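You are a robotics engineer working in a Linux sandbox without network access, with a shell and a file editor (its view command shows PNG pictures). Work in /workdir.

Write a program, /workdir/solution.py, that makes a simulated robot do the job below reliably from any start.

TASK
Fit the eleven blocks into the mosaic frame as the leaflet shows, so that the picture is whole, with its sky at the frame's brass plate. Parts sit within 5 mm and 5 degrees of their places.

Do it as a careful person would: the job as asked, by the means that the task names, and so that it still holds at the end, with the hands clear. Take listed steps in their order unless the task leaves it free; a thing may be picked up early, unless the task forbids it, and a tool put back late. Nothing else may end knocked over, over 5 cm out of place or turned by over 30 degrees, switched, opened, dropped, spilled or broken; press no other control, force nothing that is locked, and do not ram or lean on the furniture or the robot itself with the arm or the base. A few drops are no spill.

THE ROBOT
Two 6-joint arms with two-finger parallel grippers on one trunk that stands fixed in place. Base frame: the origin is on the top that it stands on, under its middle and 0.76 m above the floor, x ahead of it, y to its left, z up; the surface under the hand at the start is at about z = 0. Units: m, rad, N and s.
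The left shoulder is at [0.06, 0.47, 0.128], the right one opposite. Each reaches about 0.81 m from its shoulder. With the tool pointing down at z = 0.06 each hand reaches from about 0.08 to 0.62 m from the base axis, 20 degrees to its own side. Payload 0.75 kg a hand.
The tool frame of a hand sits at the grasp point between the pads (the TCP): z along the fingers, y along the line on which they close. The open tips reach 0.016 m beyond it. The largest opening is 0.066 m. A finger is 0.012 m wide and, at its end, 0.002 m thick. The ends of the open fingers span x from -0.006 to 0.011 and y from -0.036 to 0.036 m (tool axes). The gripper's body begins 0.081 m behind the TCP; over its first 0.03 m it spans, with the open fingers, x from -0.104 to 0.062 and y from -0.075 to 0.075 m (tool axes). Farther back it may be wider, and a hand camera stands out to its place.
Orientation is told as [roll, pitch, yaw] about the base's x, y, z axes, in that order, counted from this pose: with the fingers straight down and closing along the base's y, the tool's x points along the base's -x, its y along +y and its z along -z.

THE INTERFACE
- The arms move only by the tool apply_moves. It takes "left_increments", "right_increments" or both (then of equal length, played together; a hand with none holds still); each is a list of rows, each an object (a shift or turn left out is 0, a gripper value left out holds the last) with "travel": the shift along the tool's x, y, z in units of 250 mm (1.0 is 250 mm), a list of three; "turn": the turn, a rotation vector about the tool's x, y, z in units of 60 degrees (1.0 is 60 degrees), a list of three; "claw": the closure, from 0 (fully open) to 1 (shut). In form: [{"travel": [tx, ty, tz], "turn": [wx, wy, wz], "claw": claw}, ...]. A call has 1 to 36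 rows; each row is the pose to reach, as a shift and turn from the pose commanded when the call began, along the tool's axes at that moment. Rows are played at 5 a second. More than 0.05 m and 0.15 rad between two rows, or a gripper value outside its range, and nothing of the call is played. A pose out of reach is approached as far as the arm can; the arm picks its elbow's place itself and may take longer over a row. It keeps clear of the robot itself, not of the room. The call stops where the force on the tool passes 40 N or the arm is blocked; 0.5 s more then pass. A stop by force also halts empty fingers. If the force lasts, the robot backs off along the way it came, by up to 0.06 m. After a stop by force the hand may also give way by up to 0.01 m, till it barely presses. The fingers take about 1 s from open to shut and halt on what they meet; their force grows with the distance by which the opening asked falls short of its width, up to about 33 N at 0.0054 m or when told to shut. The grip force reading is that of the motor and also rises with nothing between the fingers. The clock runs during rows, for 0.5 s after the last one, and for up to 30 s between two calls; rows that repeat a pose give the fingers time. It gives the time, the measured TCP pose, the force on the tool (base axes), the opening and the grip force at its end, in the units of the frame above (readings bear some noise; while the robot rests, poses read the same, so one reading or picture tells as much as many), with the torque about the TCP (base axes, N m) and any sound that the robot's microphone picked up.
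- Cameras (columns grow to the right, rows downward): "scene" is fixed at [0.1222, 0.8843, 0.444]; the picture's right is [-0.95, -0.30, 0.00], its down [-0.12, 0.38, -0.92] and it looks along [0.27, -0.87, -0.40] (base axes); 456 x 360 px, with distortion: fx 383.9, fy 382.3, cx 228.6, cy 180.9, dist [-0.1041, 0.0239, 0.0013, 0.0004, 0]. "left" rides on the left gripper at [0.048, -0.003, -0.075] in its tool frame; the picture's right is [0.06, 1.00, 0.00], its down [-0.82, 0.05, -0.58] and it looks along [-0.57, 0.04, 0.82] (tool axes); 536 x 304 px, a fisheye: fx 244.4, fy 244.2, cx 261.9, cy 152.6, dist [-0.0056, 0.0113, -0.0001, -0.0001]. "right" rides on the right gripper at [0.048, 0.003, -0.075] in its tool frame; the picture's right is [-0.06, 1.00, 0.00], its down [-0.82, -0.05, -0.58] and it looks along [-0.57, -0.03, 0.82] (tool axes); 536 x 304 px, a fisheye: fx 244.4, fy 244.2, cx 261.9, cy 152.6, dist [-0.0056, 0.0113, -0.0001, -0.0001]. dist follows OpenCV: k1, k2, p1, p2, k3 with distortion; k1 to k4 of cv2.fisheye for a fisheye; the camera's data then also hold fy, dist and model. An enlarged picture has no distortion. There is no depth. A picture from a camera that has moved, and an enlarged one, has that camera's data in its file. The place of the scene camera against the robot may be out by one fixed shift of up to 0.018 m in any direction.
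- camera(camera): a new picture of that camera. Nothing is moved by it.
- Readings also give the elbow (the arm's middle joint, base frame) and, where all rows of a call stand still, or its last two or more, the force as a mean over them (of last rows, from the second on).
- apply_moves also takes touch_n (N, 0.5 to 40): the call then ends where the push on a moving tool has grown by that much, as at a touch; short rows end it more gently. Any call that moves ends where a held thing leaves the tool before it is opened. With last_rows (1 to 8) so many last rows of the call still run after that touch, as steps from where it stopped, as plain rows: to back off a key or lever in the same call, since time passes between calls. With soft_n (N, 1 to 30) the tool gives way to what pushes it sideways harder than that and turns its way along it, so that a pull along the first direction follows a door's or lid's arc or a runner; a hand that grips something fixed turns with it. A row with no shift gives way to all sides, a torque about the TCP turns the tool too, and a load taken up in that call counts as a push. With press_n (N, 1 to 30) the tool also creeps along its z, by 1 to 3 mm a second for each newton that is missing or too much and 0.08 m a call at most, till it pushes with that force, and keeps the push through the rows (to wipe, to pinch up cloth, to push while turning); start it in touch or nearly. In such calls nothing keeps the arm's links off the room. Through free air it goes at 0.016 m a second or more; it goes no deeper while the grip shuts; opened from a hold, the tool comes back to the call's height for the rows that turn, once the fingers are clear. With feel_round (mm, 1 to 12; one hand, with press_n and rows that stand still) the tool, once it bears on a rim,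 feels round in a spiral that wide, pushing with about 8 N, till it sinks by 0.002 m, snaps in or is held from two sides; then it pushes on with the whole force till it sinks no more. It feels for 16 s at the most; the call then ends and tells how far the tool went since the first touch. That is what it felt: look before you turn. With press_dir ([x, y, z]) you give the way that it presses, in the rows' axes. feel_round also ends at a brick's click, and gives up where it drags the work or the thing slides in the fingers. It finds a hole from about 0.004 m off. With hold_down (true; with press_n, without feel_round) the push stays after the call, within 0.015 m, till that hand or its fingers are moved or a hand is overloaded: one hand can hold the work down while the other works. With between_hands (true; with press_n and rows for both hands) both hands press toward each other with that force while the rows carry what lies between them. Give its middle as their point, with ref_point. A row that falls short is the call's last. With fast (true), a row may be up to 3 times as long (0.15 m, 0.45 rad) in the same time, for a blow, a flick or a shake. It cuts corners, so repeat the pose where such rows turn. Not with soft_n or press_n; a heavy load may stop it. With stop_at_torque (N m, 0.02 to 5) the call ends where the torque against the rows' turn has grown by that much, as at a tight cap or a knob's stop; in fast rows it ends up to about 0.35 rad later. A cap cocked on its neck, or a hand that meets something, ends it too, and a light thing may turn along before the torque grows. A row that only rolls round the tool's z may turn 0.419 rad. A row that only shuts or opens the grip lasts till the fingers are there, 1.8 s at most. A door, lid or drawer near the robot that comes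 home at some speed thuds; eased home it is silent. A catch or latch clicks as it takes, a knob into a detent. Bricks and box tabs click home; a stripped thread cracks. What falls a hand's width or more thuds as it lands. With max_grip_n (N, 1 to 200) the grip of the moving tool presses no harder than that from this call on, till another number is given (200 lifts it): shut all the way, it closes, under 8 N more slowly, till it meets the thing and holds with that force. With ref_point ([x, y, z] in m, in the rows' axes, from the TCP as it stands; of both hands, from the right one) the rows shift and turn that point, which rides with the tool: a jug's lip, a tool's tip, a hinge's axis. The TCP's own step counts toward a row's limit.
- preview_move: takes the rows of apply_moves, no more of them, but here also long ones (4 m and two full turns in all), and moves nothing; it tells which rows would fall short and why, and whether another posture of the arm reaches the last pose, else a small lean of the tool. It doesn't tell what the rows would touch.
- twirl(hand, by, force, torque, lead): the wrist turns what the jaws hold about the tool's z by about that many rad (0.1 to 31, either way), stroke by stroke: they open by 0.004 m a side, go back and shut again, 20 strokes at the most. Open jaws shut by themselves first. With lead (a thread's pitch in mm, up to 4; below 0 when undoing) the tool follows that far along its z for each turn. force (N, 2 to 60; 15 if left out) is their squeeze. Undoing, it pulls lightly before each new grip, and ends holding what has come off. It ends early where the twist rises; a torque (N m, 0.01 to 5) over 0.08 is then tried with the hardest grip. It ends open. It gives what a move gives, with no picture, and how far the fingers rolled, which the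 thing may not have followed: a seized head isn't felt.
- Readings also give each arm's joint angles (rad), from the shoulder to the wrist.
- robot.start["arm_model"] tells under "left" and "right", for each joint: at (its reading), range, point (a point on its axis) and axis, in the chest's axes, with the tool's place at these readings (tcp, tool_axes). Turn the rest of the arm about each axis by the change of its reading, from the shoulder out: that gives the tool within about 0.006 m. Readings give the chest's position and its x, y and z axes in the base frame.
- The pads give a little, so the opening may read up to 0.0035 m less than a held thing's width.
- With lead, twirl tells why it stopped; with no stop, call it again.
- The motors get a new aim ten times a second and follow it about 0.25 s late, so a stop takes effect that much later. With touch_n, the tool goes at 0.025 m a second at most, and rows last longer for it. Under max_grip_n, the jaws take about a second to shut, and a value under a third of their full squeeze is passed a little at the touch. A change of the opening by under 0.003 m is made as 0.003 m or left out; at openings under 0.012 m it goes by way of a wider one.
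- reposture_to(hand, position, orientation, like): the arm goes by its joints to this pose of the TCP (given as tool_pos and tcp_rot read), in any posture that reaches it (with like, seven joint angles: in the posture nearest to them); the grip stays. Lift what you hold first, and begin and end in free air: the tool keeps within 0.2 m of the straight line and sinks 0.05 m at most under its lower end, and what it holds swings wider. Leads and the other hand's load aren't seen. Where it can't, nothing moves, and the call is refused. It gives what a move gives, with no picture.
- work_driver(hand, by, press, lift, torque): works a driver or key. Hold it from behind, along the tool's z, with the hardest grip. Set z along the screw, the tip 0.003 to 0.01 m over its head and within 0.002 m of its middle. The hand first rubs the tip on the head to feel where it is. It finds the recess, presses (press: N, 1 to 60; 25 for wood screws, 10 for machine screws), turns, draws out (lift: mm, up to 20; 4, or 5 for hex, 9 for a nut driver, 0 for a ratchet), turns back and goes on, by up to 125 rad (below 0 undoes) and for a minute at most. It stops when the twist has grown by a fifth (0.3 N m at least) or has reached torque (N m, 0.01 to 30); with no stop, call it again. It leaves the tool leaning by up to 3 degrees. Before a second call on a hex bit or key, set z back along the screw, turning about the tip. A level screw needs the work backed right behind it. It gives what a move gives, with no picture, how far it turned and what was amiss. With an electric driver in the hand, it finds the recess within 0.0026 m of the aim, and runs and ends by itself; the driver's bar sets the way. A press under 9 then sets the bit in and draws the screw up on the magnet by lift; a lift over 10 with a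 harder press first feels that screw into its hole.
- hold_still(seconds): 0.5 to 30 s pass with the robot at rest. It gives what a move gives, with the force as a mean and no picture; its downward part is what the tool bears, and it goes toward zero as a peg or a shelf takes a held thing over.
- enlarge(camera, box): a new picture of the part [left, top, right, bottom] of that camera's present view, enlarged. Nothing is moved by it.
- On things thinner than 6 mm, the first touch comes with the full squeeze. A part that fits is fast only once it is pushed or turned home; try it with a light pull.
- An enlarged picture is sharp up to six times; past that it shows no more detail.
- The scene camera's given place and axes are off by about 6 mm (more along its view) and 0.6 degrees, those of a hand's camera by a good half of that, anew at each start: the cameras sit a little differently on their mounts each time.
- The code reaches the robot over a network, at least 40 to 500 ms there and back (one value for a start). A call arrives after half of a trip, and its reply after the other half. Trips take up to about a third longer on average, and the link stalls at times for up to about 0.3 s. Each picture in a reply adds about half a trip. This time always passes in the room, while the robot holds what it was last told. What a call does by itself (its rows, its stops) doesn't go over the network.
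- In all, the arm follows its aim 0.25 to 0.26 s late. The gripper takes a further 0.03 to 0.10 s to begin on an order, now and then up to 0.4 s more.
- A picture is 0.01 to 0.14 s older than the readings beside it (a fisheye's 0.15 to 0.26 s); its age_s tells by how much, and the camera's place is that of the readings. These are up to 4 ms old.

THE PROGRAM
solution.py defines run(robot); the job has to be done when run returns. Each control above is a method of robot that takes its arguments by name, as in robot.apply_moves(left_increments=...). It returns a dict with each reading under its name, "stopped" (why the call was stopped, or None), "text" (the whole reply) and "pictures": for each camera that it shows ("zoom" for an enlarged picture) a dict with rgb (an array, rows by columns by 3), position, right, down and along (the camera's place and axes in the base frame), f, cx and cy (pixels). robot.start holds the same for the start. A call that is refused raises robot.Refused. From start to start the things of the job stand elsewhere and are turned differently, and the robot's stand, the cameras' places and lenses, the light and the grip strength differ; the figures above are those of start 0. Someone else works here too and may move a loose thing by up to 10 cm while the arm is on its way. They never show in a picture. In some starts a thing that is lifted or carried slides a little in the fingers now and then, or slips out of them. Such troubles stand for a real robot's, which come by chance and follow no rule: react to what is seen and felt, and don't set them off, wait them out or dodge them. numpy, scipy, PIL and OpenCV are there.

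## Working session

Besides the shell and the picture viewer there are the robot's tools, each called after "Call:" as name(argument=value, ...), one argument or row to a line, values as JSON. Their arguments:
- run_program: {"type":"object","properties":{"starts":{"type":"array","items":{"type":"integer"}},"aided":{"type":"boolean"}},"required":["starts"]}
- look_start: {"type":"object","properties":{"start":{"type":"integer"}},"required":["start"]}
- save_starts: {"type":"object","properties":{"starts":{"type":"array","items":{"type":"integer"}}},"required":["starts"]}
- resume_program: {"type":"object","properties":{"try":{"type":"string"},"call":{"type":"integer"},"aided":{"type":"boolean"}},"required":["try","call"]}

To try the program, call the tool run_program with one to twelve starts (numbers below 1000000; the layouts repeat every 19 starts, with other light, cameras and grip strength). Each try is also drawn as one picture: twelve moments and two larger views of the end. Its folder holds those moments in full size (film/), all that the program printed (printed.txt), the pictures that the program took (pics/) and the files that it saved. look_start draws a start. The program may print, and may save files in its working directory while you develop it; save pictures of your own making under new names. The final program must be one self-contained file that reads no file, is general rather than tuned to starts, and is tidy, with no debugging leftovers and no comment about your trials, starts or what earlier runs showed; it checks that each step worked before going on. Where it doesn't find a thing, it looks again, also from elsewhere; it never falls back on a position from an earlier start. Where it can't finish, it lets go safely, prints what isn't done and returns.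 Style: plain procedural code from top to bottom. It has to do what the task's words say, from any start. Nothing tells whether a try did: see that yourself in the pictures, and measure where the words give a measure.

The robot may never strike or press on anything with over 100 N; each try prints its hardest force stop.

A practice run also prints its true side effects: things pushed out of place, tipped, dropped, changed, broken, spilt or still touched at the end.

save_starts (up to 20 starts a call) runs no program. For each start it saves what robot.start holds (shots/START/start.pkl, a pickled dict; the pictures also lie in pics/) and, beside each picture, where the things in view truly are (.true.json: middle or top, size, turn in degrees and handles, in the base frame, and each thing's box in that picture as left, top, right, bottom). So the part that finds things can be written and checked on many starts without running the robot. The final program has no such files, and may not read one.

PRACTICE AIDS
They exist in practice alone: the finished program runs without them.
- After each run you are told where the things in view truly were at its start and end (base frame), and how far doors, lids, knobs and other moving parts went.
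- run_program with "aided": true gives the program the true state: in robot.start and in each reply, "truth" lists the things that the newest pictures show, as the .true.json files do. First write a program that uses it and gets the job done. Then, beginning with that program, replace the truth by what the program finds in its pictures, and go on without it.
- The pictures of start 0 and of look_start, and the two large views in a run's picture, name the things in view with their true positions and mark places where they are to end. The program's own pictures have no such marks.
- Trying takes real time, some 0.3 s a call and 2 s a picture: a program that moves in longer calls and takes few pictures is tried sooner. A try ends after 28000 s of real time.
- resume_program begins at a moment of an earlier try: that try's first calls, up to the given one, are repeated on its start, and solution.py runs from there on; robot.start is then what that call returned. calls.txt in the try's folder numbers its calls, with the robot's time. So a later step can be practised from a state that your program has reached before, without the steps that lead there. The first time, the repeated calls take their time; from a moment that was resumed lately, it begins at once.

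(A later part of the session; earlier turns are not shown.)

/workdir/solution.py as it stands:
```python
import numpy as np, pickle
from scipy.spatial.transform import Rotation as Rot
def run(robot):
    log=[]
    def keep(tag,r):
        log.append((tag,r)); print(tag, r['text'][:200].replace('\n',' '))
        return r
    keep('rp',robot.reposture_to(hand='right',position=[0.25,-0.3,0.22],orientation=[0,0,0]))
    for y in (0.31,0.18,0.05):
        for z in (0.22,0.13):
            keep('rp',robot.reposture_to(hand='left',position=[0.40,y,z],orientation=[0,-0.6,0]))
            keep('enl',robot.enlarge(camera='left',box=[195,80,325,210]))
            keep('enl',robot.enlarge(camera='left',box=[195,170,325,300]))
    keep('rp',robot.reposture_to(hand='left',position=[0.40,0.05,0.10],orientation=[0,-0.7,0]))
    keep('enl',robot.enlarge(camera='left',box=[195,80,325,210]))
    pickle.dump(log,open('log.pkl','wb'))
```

View /workdir/v/a.png

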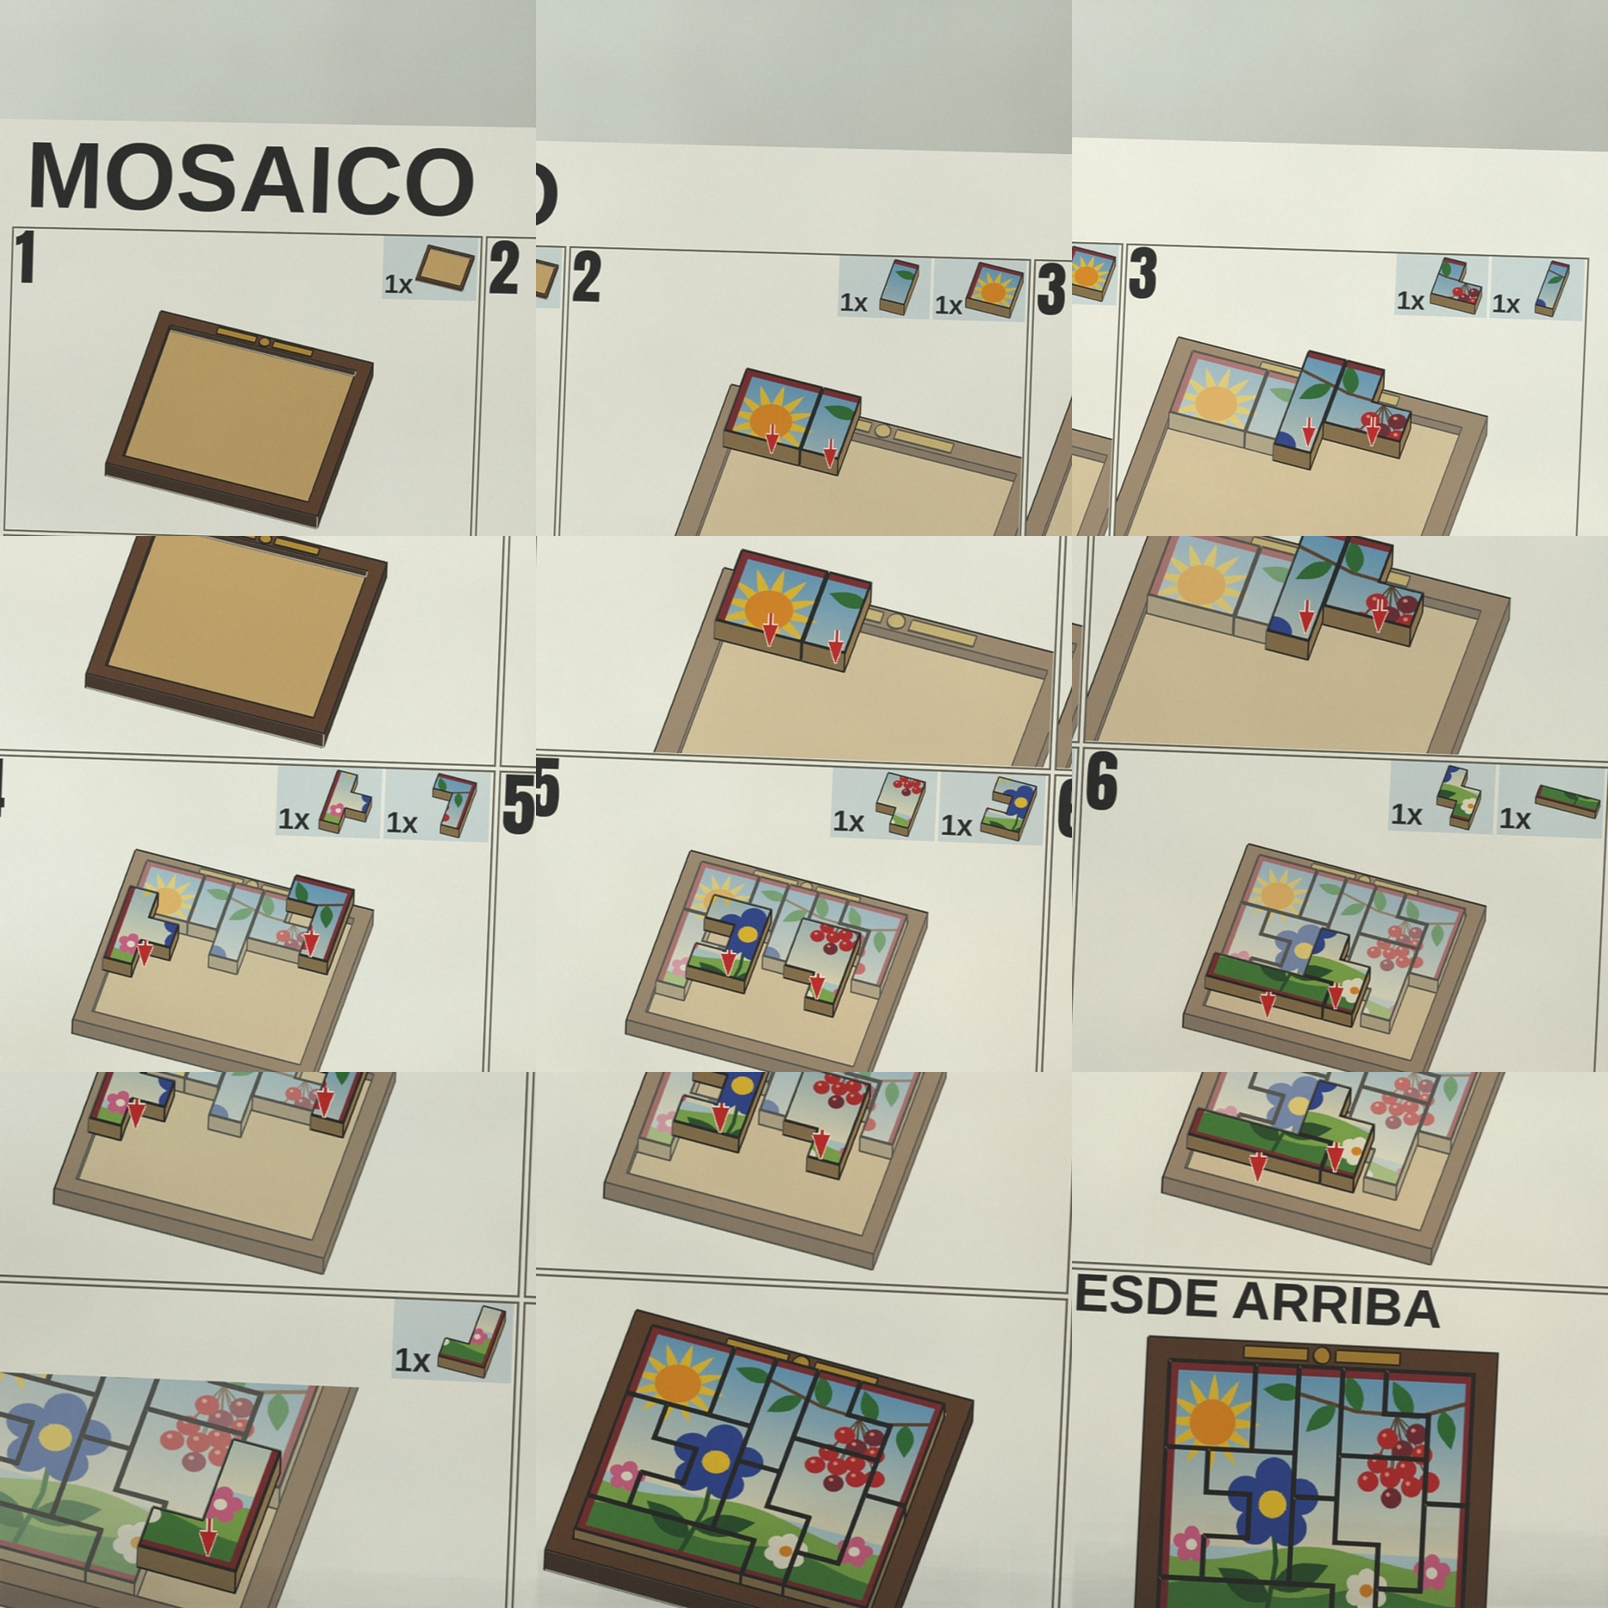

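View /workdir/v/b.png

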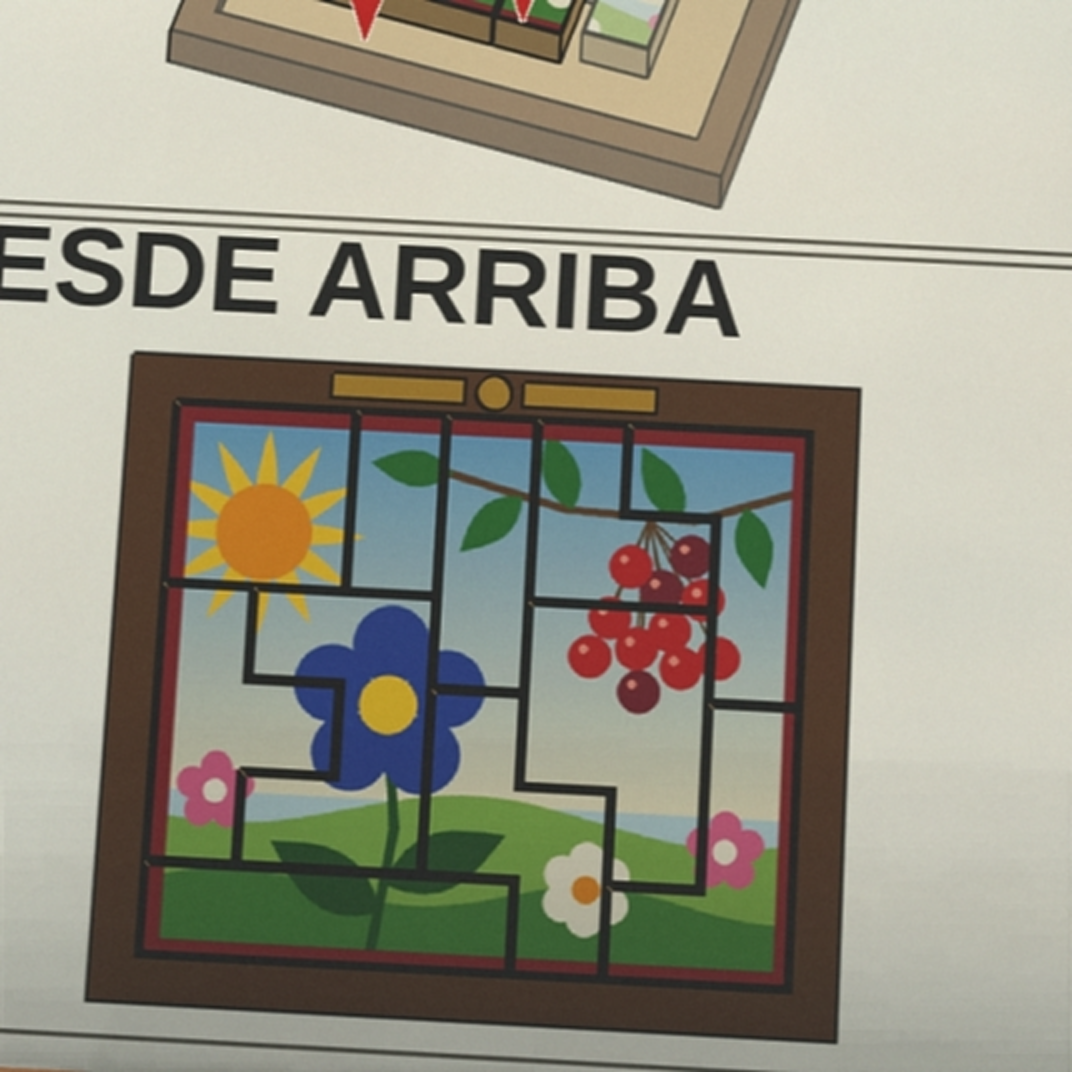

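```bash
mkdir -p /workdir/dev; cd /workdir
cat > dev/base0.py <<'EOF'
import numpy as np, pickle, cv2, time
from scipy.spatial.transform import Rotation as Rot
R0=np.diag([-1.,1.,-1.])
def rv(v): return cv2.Rodrigues(np.asarray(v,float))[0]
def vr(R): return Rot.from_matrix(R).as_rotvec()
def pose(p,R):
    T=np.eye(4);T[:3,:3]=R;T[:3,3]=p;return T
def rpy(r,p,y): return Rot.from_euler('xyz',[r,p,y]).as_matrix()@R0
def fk(m,q):
    T=np.eye(4);J=[]
    for a,p,d in zip(m['axis'],m['point'],np.array(q)-m['at']):
        a=np.array(a,float);p=np.array(p)+[0,0,0.128]
        n=np.linalg.norm(a)
        if n==0: continue
        a/=n
        J.append((T[:3,:3]@a,T[:3,:3]@p+T[:3,3]))
        R=rv(a*d);T=T@pose(p-R@p,R)
    U,_,V=np.linalg.svd(np.array(m['tool_axes']).T)
    T=T@pose(np.array(m['tcp'])+[0,0,0.128],U@V)
    return T,np.array([np.r_[np.cross(a,T[:3,3]-p),a] for a,p in J]).T
IDX=[0,1,3,4,5,6]
def ik(m,T,q):
    q=np.array(q,float)
    for i in range(40):
        F,J=fk(m,q);e=np.r_[T[:3,3]-F[:3,3],vr(T[:3,:3]@F[:3,:3].T)]
        if np.abs(e).max()<1e-7: break
        d=np.linalg.solve(J.T@J+1e-6*np.eye(6),J.T@e)
        q[IDX]+=d*min(1,0.4/np.abs(d).max())
    return q
CAM={'left':None,'right':None}
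CMD={};LOG=[]
def keep(tag,r,**kw):
    LOG.append(dict(tag=tag,r=r,cmd={k:v.copy() for k,v in CMD.items()},**kw));return r
def reposture(robot,h,T):
    e=Rot.from_matrix(T[:3,:3]@R0).as_euler('xyz')
    r=robot.reposture_to(hand=h,position=T[:3,3].tolist(),orientation=e.tolist());CMD[h]=T.copy();return keep('rep',r,hand=h)
def rows_to(A,targets,step=0.04,turn=0.14):
    out=[];P=A
    for B in targets:
        w=vr(P[:3,:3].T@B[:3,:3]);d=B[:3,3]-P[:3,3]
        n=max(1,int(np.ceil(max(np.linalg.norm(d)/step,np.linalg.norm(w)/turn))))
        out+=[pose(P[:3,3]+d*k/n,P[:3,:3]@rv(w*k/n)) for k in range(1,n+1)];P=B
    return out
def move(robot,h,targets,claw=None,tag='mv',step=0.04,**kw):
    P=rows_to(CMD[h],targets,step)
    while P:
        A=CMD[h];rows=[]
        for B in P[:20]:
            row={'travel':(A[:3,:3].T@(B[:3,3]-A[:3,3])/0.25).tolist(),'turn':(vr(A[:3,:3].T@B[:3,:3])/(np.pi/3)).tolist()}
            if claw is not None: row['claw']=claw
            rows.append(row)
        r=robot.apply_moves(**{h+'_increments':rows},**kw);CMD[h]=B.copy();P=P[20:]
        keep(tag,r,hand=h)
        if r['stopped']: print('STOP',r['stopped']);break
    return r
def read(r,h): return pose(r[h+'_tool_pos'],rpy(*r[h+'_tcp_rot']))
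def campose(p): return pose(p['position'],np.array([p['right'],p['down'],p['along']]).T)
def zoom(robot,h,u,v,half,tag='zoom',**kw):
    p=robot.start['pictures'][h]
    def px(x,y):
        r=np.hypot(x,y)+1e-9;t=np.arctan(r);return p['cx']+p['f']*t*x/r,p['cy']+p['f']*t*y/r
    (l,y),(r,_)=px(u-half,v),px(u+half,v)
    y=np.clip((y+_)/2,2,302)
    return keep(tag,robot.enlarge(camera=h,box=[int(max(l,0)),int(y-2),int(min(r,536)),int(y+2)]),hand=h,**kw)
EOF
cat > dev/collect1.py <<'EOF'
def run(robot):
    s=robot.start
    keep('start',s)
    tr={t['name']:t for t in s['truth']}
    fx,fy=tr['mosaic frame']['centre'][:2]
    HC={h:np.linalg.inv(read(s,h))@campose(s['pictures'][h]) for h in ('left','right')}
    park={'left':pose([0.25,0.33,0.2],R0),'right':pose([0.25,-0.36,0.2],R0)}
    for h in park: reposture(robot,h,park[h])
    for h,sg in (('left',1),('right',-1)):
        for n,t in tr.items():
            if 'block' not in n or np.sign(t['centre'][1]-fy)!=sg: continue
            c=np.array(t['centre'])
            T=pose([min(c[0]+0.01,fx-0.02),c[1],0.12],R0)
            r=move(robot,h,[T])
            x=(np.linalg.inv(read(r,h)@HC[h])@np.r_[c,1])[:3]
            zoom(robot,h,x[0]/x[2],x[1]/x[2],0.085/x[2],name=n)
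        for p,o in (([fx-0.02,fy,0.16],[0,0,0]),([fx-0.03,fy+sg*0.05,0.10],[0,0,-sg*1.0]),([fx-0.04,fy+sg*0.02,0.09],[0,0,0])):
            if np.hypot(p[0]-0.06,p[1]-sg*0.47)>0.57: p[1]=sg*(0.47-np.sqrt(0.57**2-(p[0]-0.06)**2))
            r=move(robot,h,[pose(p,rpy(*o))])
            zoom(robot,h,0,-0.35,0.8,name='frame')
        zoom(robot,h,0,0,0.55,name='fingers')
        for c in (0.3,0.6,1.0):
            move(robot,h,[CMD[h]]*5,claw=c)
            zoom(robot,h,0,0,0.55,name='fingers')
        move(robot,h,[park[h]],claw=0)
        zoom(robot,h,0,-0.3,1.3,name='wide')
    pickle.dump(LOG,open('log.pkl','wb'))
EOF
cat dev/base0.py dev/collect1.py > solution.py
```

```text
(no output)
```

Call:
run_program(
  starts=[0,4,10,11],
  aided=true,
)

```text
start 0: the program ran to its end; ended at 54 s after 54 calls; force stops 0; side effects: none; picture: runs/005_start0/film.png
truly, at the start (base frame, m): square mosaic block middle [0.257, -0.454, 0.01], turned -144.0 degrees; short mosaic block middle [0.407, -0.367, 0.019], turned -175.0 degrees; middling mosaic block middle [0.408, -0.27, 0.019], turned 92.0 degrees; corner mosaic block middle [0.209, -0.289, 0.015], turned -18.0 degrees; hook mosaic block middle [0.311, -0.197, 0.019], turned -89.0 degrees; tee mosaic block middle [0.408, 0.185, 0.019], turned 89.0 degrees; notched mosaic block middle [0.292, 0.273, 0.019], turned -88.0 degrees; thick mosaic block middle [0.408, -0.185, 0.019], turned 91.0 degrees; long mosaic block middle [0.303, 0.411, 0.018], turned 78.0 degrees; zigzag mosaic block middle [0.292, 0.185, 0.019], turned -92.0 degrees; boot mosaic block middle [0.408, 0.273, 0.019], turned 90.0 degrees; drying box door middle [0.501, -0.226, 0.127], turned to 0.0 degrees (shut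 0.0, open 110.0); mosaic leaflet middle [0.555, 0.18, 0.143], turned -90.0 degrees; mosaic frame middle [0.35, 0.0, 0.021], turned -90.0 degrees; mosaic work board middle [0.35, 0.0, 0.008], turned -90.0 degrees; paint cup middle [0.42, 0.45, 0.03], turned -90.0 degrees
truly, at the end (base frame, m): square mosaic block middle [0.257, -0.454, 0.01], turned -144.0 degrees; short mosaic block middle [0.407, -0.367, 0.019], turned -175.0 degrees; middling mosaic block middle [0.408, -0.27, 0.019], turned 92.0 degrees; corner mosaic block middle [0.209, -0.289, 0.015], turned -18.0 degrees; hook mosaic block middle [0.311, -0.197, 0.019], turned -89.0 degrees; tee mosaic block middle [0.408, 0.185, 0.019], turned 89.0 degrees; notched mosaic block middle [0.292, 0.273, 0.019], turned -88.0 degrees; thick mosaic block middle [0.408, -0.185, 0.019], turned 91.0 degrees; long mosaic block middle [0.303, 0.411, 0.018], turned 78.0 degrees; zigzag mosaic block middle [0.292, 0.185, 0.019], turned -92.0 degrees; boot mosaic block middle [0.408, 0.273, 0.019], turned 90.0 degrees; drying box knob middle [0.494, -0.404, 0.08], turned to -35.0 degrees (shut -35.0, open 35.0); paint cup middle [0.42, 0.45, 0.03], turned -90.0 degrees; drying box plug middle [0.42, -0.598, 0.16], turned 180.0 degrees; drying box door middle [0.501, -0.226, 0.127], turned to 0.0 degrees (shut 0.0, open 110.0); drying box cord middle [0.471, -0.54, 0.031]
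truly, parts that move: drying box door turns from 0 (shut) to 110 (open) degrees: 0 at the start, 0 to 0 on the way, 0 at the end; drying box knob turns from -35 (shut) to 35 (open) degrees: -35 at the start, -35 to -35 on the way, -35 at the end

start 4: the program ran to its end; ended at 50 s after 54 calls; force stops 0; side effects: none; picture: runs/005_start4/film.png
truly, at the start (base frame, m): square mosaic block middle [0.29, -0.355, 0.019], turned -178.0 degrees; short mosaic block middle [0.41, -0.353, 0.019], turned 30.0 degrees; middling mosaic block middle [0.374, -0.265, 0.019], turned -72.0 degrees; corner mosaic block middle [0.158, -0.337, 0.01], turned -121.0 degrees; hook mosaic block middle [0.25, -0.201, 0.019], turned 118.0 degrees; tee mosaic block middle [0.408, 0.185, 0.019], turned 89.0 degrees; notched mosaic block middle [0.292, 0.273, 0.019], turned -88.0 degrees; thick mosaic block middle [0.408, -0.185, 0.019], turned 91.0 degrees; long mosaic block middle [0.269, 0.375, 0.019], turned -178.0 degrees; zigzag mosaic block middle [0.273, 0.187, 0.019], turned -100.0 degrees; boot mosaic block middle [0.408, 0.273, 0.019], turned 90.0 degrees; drying box door middle [0.501, -0.226, 0.127], turned to 0.0 degrees (shut 0.0, open 110.0); mosaic frame middle [0.35, 0.0, 0.021], turned -90.0 degrees; mosaic leaflet middle [0.555, 0.18, 0.143], turned -90.0 degrees; mosaic work board middle [0.35, 0.0, 0.008], turned -90.0 degrees; paint cup middle [0.42, 0.45, 0.03], turned -90.0 degrees
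truly, at the end (base frame, m): square mosaic block middle [0.29, -0.355, 0.019], turned -178.0 degrees; short mosaic block middle [0.41, -0.353, 0.019], turned 30.0 degrees; middling mosaic block middle [0.374, -0.265, 0.019], turned -72.0 degrees; corner mosaic block middle [0.158, -0.337, 0.01], turned -121.0 degrees; hook mosaic block middle [0.25, -0.201, 0.019], turned 118.0 degrees; tee mosaic block middle [0.408, 0.185, 0.019], turned 89.0 degrees; notched mosaic block middle [0.292, 0.273, 0.019], turned -88.0 degrees; thick mosaic block middle [0.408, -0.185, 0.019], turned 91.0 degrees; long mosaic block middle [0.269, 0.375, 0.019], turned -178.0 degrees; zigzag mosaic block middle [0.273, 0.187, 0.019], turned -100.0 degrees; boot mosaic block middle [0.408, 0.273, 0.019], turned 90.0 degrees; drying box knob middle [0.494, -0.404, 0.08], turned to -35.0 degrees (shut -35.0, open 35.0); drying box door middle [0.501, -0.226, 0.127], turned to 0.0 degrees (shut 0.0, open 110.0); paint cup middle [0.42, 0.45, 0.03], turned -90.0 degrees; drying box plug middle [0.42, -0.598, 0.16], turned 180.0 degrees; drying box cord middle [0.471, -0.54, 0.031]
truly, parts that move: drying box door turns from 0 (shut) to 110 (open) degrees: 0 at the start, 0 to 0 on the way, 0 at the end; drying box knob turns from -35 (shut) to 35 (open) degrees: -35 at the start, -35 to -35 on the way, -35 at the end
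STOP stopped in row 5 (right hand): the arm was blocked (upper arm on something outside); the commanded pose is now the measured one

start 10: the program ran to its end; ended at 50 s after 54 calls; force stops 0; side effects: none; picture: runs/005_start10/film.png
truly, at the start (base frame, m): square mosaic block middle [0.253, -0.46, 0.019], turned -60.0 degrees; short mosaic block middle [0.438, -0.42, 0.019], turned -152.0 degrees; middling mosaic block middle [0.451, -0.354, 0.019], turned -81.0 degrees; corner mosaic block middle [0.238, -0.376, 0.019], turned 167.0 degrees; hook mosaic block middle [0.32, -0.329, 0.019], turned -1.0 degrees; tee mosaic block middle [0.408, 0.085, 0.019], turned 89.0 degrees; notched mosaic block middle [0.292, 0.173, 0.019], turned -88.0 degrees; thick mosaic block middle [0.408, -0.285, 0.019], turned 91.0 degrees; long mosaic block middle [0.292, 0.258, 0.019], turned -15.0 degrees; zigzag mosaic block middle [0.296, 0.098, 0.019], turned -89.0 degrees; boot mosaic block middle [0.408, 0.173, 0.019], turned 90.0 degrees; drying box door middle [0.501, -0.326, 0.127], turned to 0.0 degrees (shut 0.0, open 110.0); mosaic leaflet middle [0.555, 0.08, 0.143], turned -90.0 degrees; mosaic frame middle [0.35, -0.1, 0.021], turned -90.0 degrees; mosaic work board middle [0.35, -0.1, 0.008], turned -90.0 degrees; drying box knob middle [0.494, -0.504, 0.08], turned to -35.0 degrees (shut -35.0, open 35.0)
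truly, at the end (base frame, m): square mosaic block middle [0.253, -0.46, 0.019], turned -60.0 degrees; short mosaic block middle [0.438, -0.42, 0.019], turned -152.0 degrees; middling mosaic block middle [0.451, -0.354, 0.019], turned -81.0 degrees; corner mosaic block middle [0.238, -0.376, 0.019], turned 167.0 degrees; hook mosaic block middle [0.32, -0.329, 0.019], turned -1.0 degrees; tee mosaic block middle [0.408, 0.085, 0.019], turned 89.0 degrees; notched mosaic block middle [0.292, 0.173, 0.019], turned -88.0 degrees; thick mosaic block middle [0.408, -0.285, 0.019], turned 91.0 degrees; long mosaic block middle [0.292, 0.258, 0.019], turned -15.0 degrees; zigzag mosaic block middle [0.296, 0.098, 0.019], turned -89.0 degrees; boot mosaic block middle [0.408, 0.173, 0.019], turned 90.0 degrees; paint cup middle [0.42, 0.35, 0.03], turned -90.0 degrees; drying box door middle [0.501, -0.326, 0.127], turned to 0.0 degrees (shut 0.0, open 110.0); glue bowl middle [0.42, 0.465, 0.021], turned -90.0 degrees; drying box knob middle [0.494, -0.504, 0.08], turned to -35.0 degrees (shut -35.0, open 35.0); mosaic frame middle [0.35, -0.1, 0.021], turned -90.0 degrees
truly, parts that move: drying box door turns from 0 (shut) to 110 (open) degrees: 0 at the start, 0 to 0 on the way, 0 at the end; drying box knob turns from -35 (shut) to 35 (open) degrees: -35 at the start, -35 to -35 on the way, -35 at the end

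start 11: the program ran to its end; ended at 69 s after 54 calls; force stops 0; side effects: none; picture: runs/005_start11/film.png
truly, at the start (base frame, m): square mosaic block middle [0.233, -0.481, 0.015], turned -42.0 degrees; short mosaic block middle [0.345, -0.404, 0.019], turned 97.0 degrees; middling mosaic block middle [0.358, -0.32, 0.019], turned 92.0 degrees; corner mosaic block middle [0.24, -0.32, 0.019], turned -2.0 degrees; hook mosaic block middle [0.19, -0.233, 0.019], turned -178.0 degrees; tee mosaic block middle [0.358, 0.135, 0.019], turned 89.0 degrees; notched mosaic block middle [0.242, 0.223, 0.019], turned -88.0 degrees; thick mosaic block middle [0.358, -0.235, 0.019], turned 91.0 degrees; long mosaic block middle [0.32, 0.302, 0.019], turned 180.0 degrees; zigzag mosaic block middle [0.242, 0.135, 0.019], turned -92.0 degrees; boot mosaic block middle [0.358, 0.223, 0.019], turned 90.0 degrees; drying box door middle [0.451, -0.276, 0.127], turned to 0.0 degrees (shut 0.0, open 110.0); mosaic leaflet middle [0.505, 0.13, 0.143], turned -90.0 degrees; mosaic frame middle [0.3, -0.05, 0.021], turned -90.0 degrees; mosaic work board middle [0.3, -0.05, 0.008], turned -90.0 degrees; drying box knob middle [0.444, -0.454, 0.08], turned to -35.0 degrees (shut -35.0, open 35.0)
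truly, at the end (base frame, m): square mosaic block middle [0.233, -0.481, 0.015], turned -42.0 degrees; short mosaic block middle [0.345, -0.404, 0.019], turned 97.0 degrees; middling mosaic block middle [0.358, -0.32, 0.019], turned 92.0 degrees; corner mosaic block middle [0.24, -0.32, 0.019], turned -2.0 degrees; hook mosaic block middle [0.19, -0.233, 0.019], turned -178.0 degrees; tee mosaic block middle [0.358, 0.135, 0.019], turned 89.0 degrees; notched mosaic block middle [0.242, 0.223, 0.019], turned -88.0 degrees; thick mosaic block middle [0.358, -0.235, 0.019], turned 91.0 degrees; long mosaic block middle [0.32, 0.302, 0.019], turned 180.0 degrees; zigzag mosaic block middle [0.242, 0.135, 0.019], turned -92.0 degrees; boot mosaic block middle [0.358, 0.223, 0.019], turned 90.0 degrees; paint cup middle [0.37, 0.4, 0.03], turned -90.0 degrees; drying box door middle [0.451, -0.276, 0.127], turned to 0.0 degrees (shut 0.0, open 110.0); drying box knob middle [0.444, -0.454, 0.08], turned to -35.0 degrees (shut -35.0, open 35.0); glue bowl middle [0.37, 0.515, 0.021], turned -90.0 degrees; bead jar lid middle [0.52, 0.41, 0.087], turned -90.0 degrees
truly, parts that move: drying box door turns from 0 (shut) to 110 (open) degrees: 0 at the start, 0 to 0 on the way, 0 at the end; drying box knob turns from -35 (shut) to 35 (open) degrees: -35 at the start, -35 to -35 on the way, -35 at the end
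```

```bash
ls /workdir/runs
```

```text
002_start8
003_start0
004_start7
005_start0
005_start10
005_start11
005_start4
```

```bash
cd /workdir; cat > dev/ld.py <<'EOF'
import pickle,numpy as np,cv2,sys
np.set_printoptions(precision=4,suppress=True,linewidth=170)
def load(d): return pickle.load(open(f'/workdir/runs/{d}/log.pkl','rb'))
def sheet(ims,cols,path,scale=1):
    h=max(i.shape[0] for i in ims);w=max(i.shape[1] for i in ims)
    rows=(len(ims)+cols-1)//cols
    o=np.zeros((rows*h,cols*w,3),np.uint8)
    for k,i in enumerate(ims): o[k//cols*h:k//cols*h+i.shape[0],k%cols*w:k%cols*w+i.shape[1]]=i
    if scale!=1:o=cv2.resize(o,None,fx=scale,fy=scale,interpolation=cv2.INTER_AREA if scale<1 else cv2.INTER_CUBIC)
    cv2.imwrite(path,o[...,::-1])
EOF
cd dev; python3 -c "
from ld import *
L=load('005_start10')
for i,e in enumerate(L):
    r=e['r']
    if r.get('stopped'):
        print(r['text']); print(e['cmd']['right']); print(L[i-2]['r']['text'])
L=load('005_start0')
ims=[e['r']['pictures']['zoom']['rgb'] for e in L if e['tag']=='zoom']
print(len(ims))
sheet(ims,7,'../v/a.png',0.55)
"
```

```text
27
```

View /workdir/v/a.png

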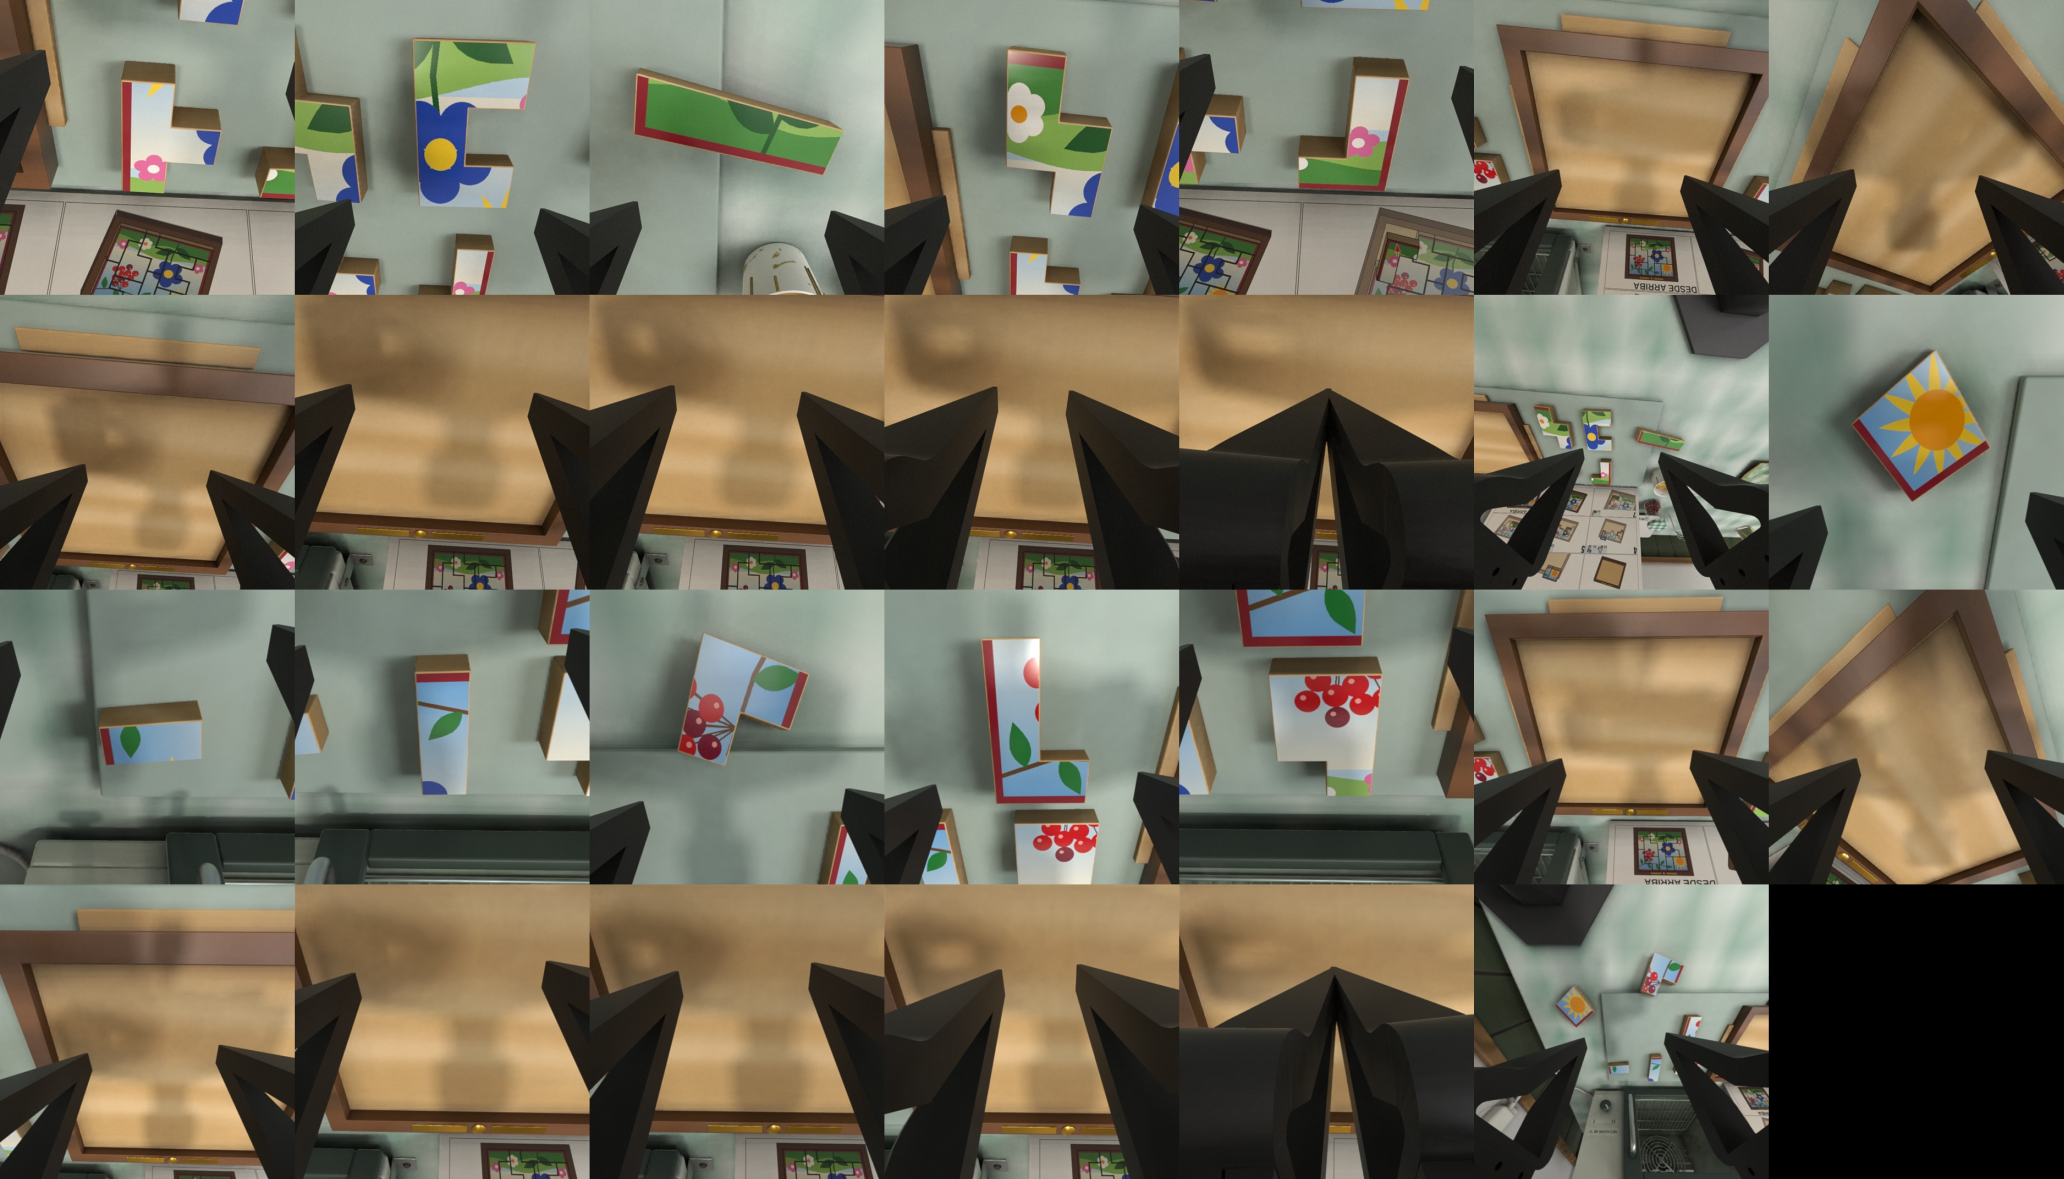

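```bash
cd /workdir/dev; python3 -c "
from ld import *
L=load('005_start4')
for i,e in enumerate(L):
    r=e['r']
    if r.get('stopped'):
        print(r['text']); print(e['cmd']['right']); print(L[i-2]['cmd']['right'][:3,3])
L=load('005_start0')
ims=[e['r']['pictures']['zoom']['rgb'] for e in L if e['tag']=='zoom']
sheet([ims[12],ims[26]],2,'../v/a.png',1.7)
for s in (0,4,10,11):
  for e in load(f'005_start{s}'):
    if e['tag']=='zoom' and e['name']=='wide':
        for t in e['r']['truth']:
            if 'block' not in t['name']: print(s,{k:v for k,v in t.items() if k!='box'})
" | sort -u | cut -c1-230 | awk 'NR<70'
```

```text
 [ 0.     0.     0.     1.   ]]
 [ 0.     0.    -1.     0.12 ]
 [ 0.     1.     0.    -0.337]
0 {'name': 'drying box cord', 'centre': [0.471, -0.54, 0.031], 'corners': [[0.57, -0.451, 0.04], [0.57, -0.451, 0.04], [0.412, -0.584, 0.038], [0.417, -0.587, 0.088]], 'top_z': 0.13}
0 {'name': 'drying box door', 'centre': [0.501, -0.226, 0.127], 'handles': [[0.46, -0.336, 0.127]], 'moves': 'turns', 'axis': [0.0, 0.0, -1.0], 'pivot': [0.496, -0.082, 0.016], 'now': 0.0, 'shut_open': [0.0, 110.0]}
0 {'name': 'drying box knob', 'centre': [0.494, -0.404, 0.08], 'handles': [[0.49, -0.404, 0.08]], 'moves': 'turns', 'axis': [1.0, 0.0, 0.0], 'pivot': [0.51, -0.404, 0.08], 'now': -35.0, 'shut_open': [-35.0, 35.0]}
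0 {'name': 'drying box plug', 'centre': [0.42, -0.598, 0.16], 'size': [0.036, 0.04, 0.043], 'yaw': 180.0, 'tilt': 90, 'foot_top_z': [0.14, 0.18]}
0 {'name': 'paint cup', 'centre': [0.42, 0.45, 0.03], 'size': [0.064, 0.062, 0.06], 'yaw': -90.0, 'tilt': 0, 'foot_top_z': [0.0, 0.06]}
10 {'name': 'drying box door', 'centre': [0.501, -0.326, 0.127], 'handles': [[0.46, -0.436, 0.127]], 'moves': 'turns', 'axis': [0.0, 0.0, -1.0], 'pivot': [0.496, -0.182, 0.016], 'now': 0.0, 'shut_open': [0.0, 110.0]}
10 {'name': 'drying box knob', 'centre': [0.494, -0.504, 0.08], 'handles': [[0.49, -0.504, 0.08]], 'moves': 'turns', 'axis': [1.0, 0.0, 0.0], 'pivot': [0.51, -0.504, 0.08], 'now': -35.0, 'shut_open': [-35.0, 35.0]}
10 {'name': 'glue bowl', 'centre': [0.42, 0.465, 0.021], 'size': [0.09, 0.088, 0.041], 'yaw': -90.0, 'tilt': 0, 'foot_top_z': [0.0, 0.041]}
10 {'name': 'mosaic frame', 'centre': [0.35, -0.1, 0.021], 'size': [0.225, 0.197, 0.024], 'yaw': -90.0, 'tilt': 0, 'foot_top_z': [0.009, 0.034]}
10 {'name': 'paint cup', 'centre': [0.42, 0.35, 0.03], 'size': [0.064, 0.062, 0.06], 'yaw': -90.0, 'tilt': 0, 'foot_top_z': [0.0, 0.06]}
11 {'name': 'bead jar lid', 'centre': [0.52, 0.41, 0.087], 'size': [0.064, 0.064, 0.01], 'yaw': -90.0, 'tilt': 0, 'foot_top_z': [0.082, 0.092]}
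11 {'name': 'drying box door', 'centre': [0.451, -0.276, 0.127], 'handles': [[0.41, -0.386, 0.127]], 'moves': 'turns', 'axis': [0.0, 0.0, -1.0], 'pivot': [0.446, -0.132, 0.016], 'now': 0.0, 'shut_open': [0.0, 110.0]}
11 {'name': 'drying box knob', 'centre': [0.444, -0.454, 0.08], 'handles': [[0.44, -0.454, 0.08]], 'moves': 'turns', 'axis': [1.0, 0.0, 0.0], 'pivot': [0.46, -0.454, 0.08], 'now': -35.0, 'shut_open': [-35.0, 35.0]}
11 {'name': 'glue bowl', 'centre': [0.37, 0.515, 0.021], 'size': [0.09, 0.088, 0.041], 'yaw': -90.0, 'tilt': 0, 'foot_top_z': [0.0, 0.041]}
11 {'name': 'paint cup', 'centre': [0.37, 0.4, 0.03], 'size': [0.064, 0.062, 0.06], 'yaw': -90.0, 'tilt': 0, 'foot_top_z': [0.0, 0.06]}
4 {'name': 'drying box cord', 'centre': [0.471, -0.54, 0.031], 'corners': [[0.57, -0.451, 0.04], [0.57, -0.451, 0.04], [0.412, -0.584, 0.038], [0.417, -0.587, 0.088]], 'top_z': 0.13}
4 {'name': 'drying box door', 'centre': [0.501, -0.226, 0.127], 'handles': [[0.46, -0.336, 0.127]], 'moves': 'turns', 'axis': [0.0, 0.0, -1.0], 'pivot': [0.496, -0.082, 0.016], 'now': 0.0, 'shut_open': [0.0, 110.0]}
4 {'name': 'drying box knob', 'centre': [0.494, -0.404, 0.08], 'handles': [[0.49, -0.404, 0.08]], 'moves': 'turns', 'axis': [1.0, 0.0, 0.0], 'pivot': [0.51, -0.404, 0.08], 'now': -35.0, 'shut_open': [-35.0, 35.0]}
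4 {'name': 'drying box plug', 'centre': [0.42, -0.598, 0.16], 'size': [0.036, 0.04, 0.043], 'yaw': 180.0, 'tilt': 90, 'foot_top_z': [0.14, 0.18]}
4 {'name': 'glue bowl', 'centre': [0.42, 0.565, 0.021], 'size': [0.09, 0.088, 0.041], 'yaw': -90.0, 'tilt': 0, 'foot_top_z': [0.0, 0.041]}
4 {'name': 'paint cup', 'centre': [0.42, 0.45, 0.03], 'size': [0.064, 0.062, 0.06], 'yaw': -90.0, 'tilt': 0, 'foot_top_z': [0.0, 0.06]}
[ 0.33  -0.265  0.12 ]
[[-1.     0.     0.     0.168]
chest axes: [[1.0, -0.0001, 0.0], [0.0001, 1.0, 0.0], [0.0, 0.0, 1.0]]
chest position: [-0.0001, -0.0002, 0.1281]
hardest press of base, trunk or arm so far: 89 N
left_elbow: [0.0131, 0.5051, 0.4279]
left_grip_force: 0.1
left_joint angles: [0.641, -0.387, 0.0, 2.063, 0.0, 1.482, 0.641]
left_tcp_rot: [0.01, 0.012, 0.002]
left_tool_pos: [0.25, 0.3284, 0.197]
left_torque: [0.15, 0.09, 0.0]
left_width: 0.0659
left_wrist_force: [1.1, -1.0, 1.8]
right joints allow a turn about the tool's z of: [2.094, -3.84]
right_elbow: [0.008, -0.525, 0.4238]
right_grip_force: 0.1
right_joint angles: [0.806, -0.447, 0.0, 2.398, 0.009, 1.227, 0.82]
right_tcp_rot: [-0.021, 0.031, -0.017]
right_tool_pos: [0.1937, -0.328, 0.1131]
right_torque: [-0.09, 0.19, -0.08]
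right_width: 0.0659
right_wrist_force: [-2.1, -1.9, -3.1]
stopped in row 5 (right hand): the arm was blocked (upper arm on something outside); the commanded pose is now the measured one
stops so far: 1
t: 31.4
the right upper arm leant on something, up to 91 N
```

View /workdir/v/a.png

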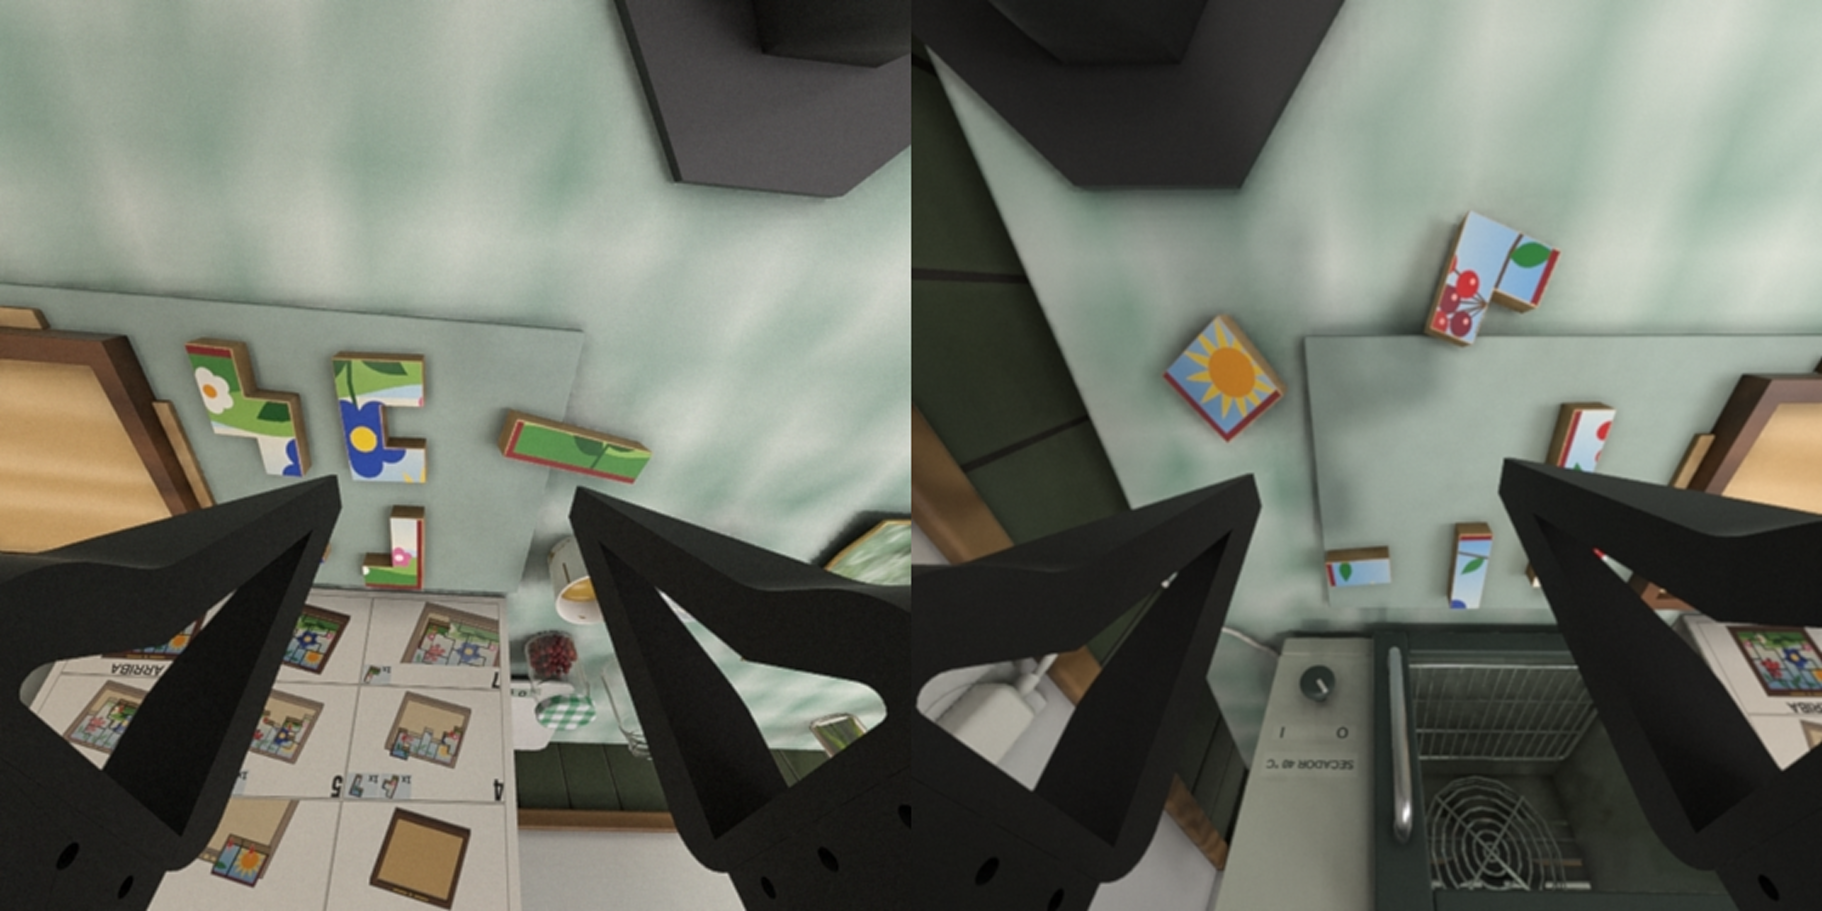

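```bash
cd /workdir/dev
python3 -c "
from ld import *
L=load('005_start0')
ims=[e['r']['pictures']['zoom']['rgb'] for e in L if e['tag']=='zoom']
c=lambda i,x,y: cv2.resize(ims[i][y:y+200,x:x+200],None,fx=3,fy=3,interpolation=cv2.INTER_CUBIC)
sheet([c(0,200,100),c(3,210,150),c(17,160,190),c(21,0,40),c(24,0,330),c(9,20,120)],3,'../v/a.png')
"
```

```text
(no output)
```

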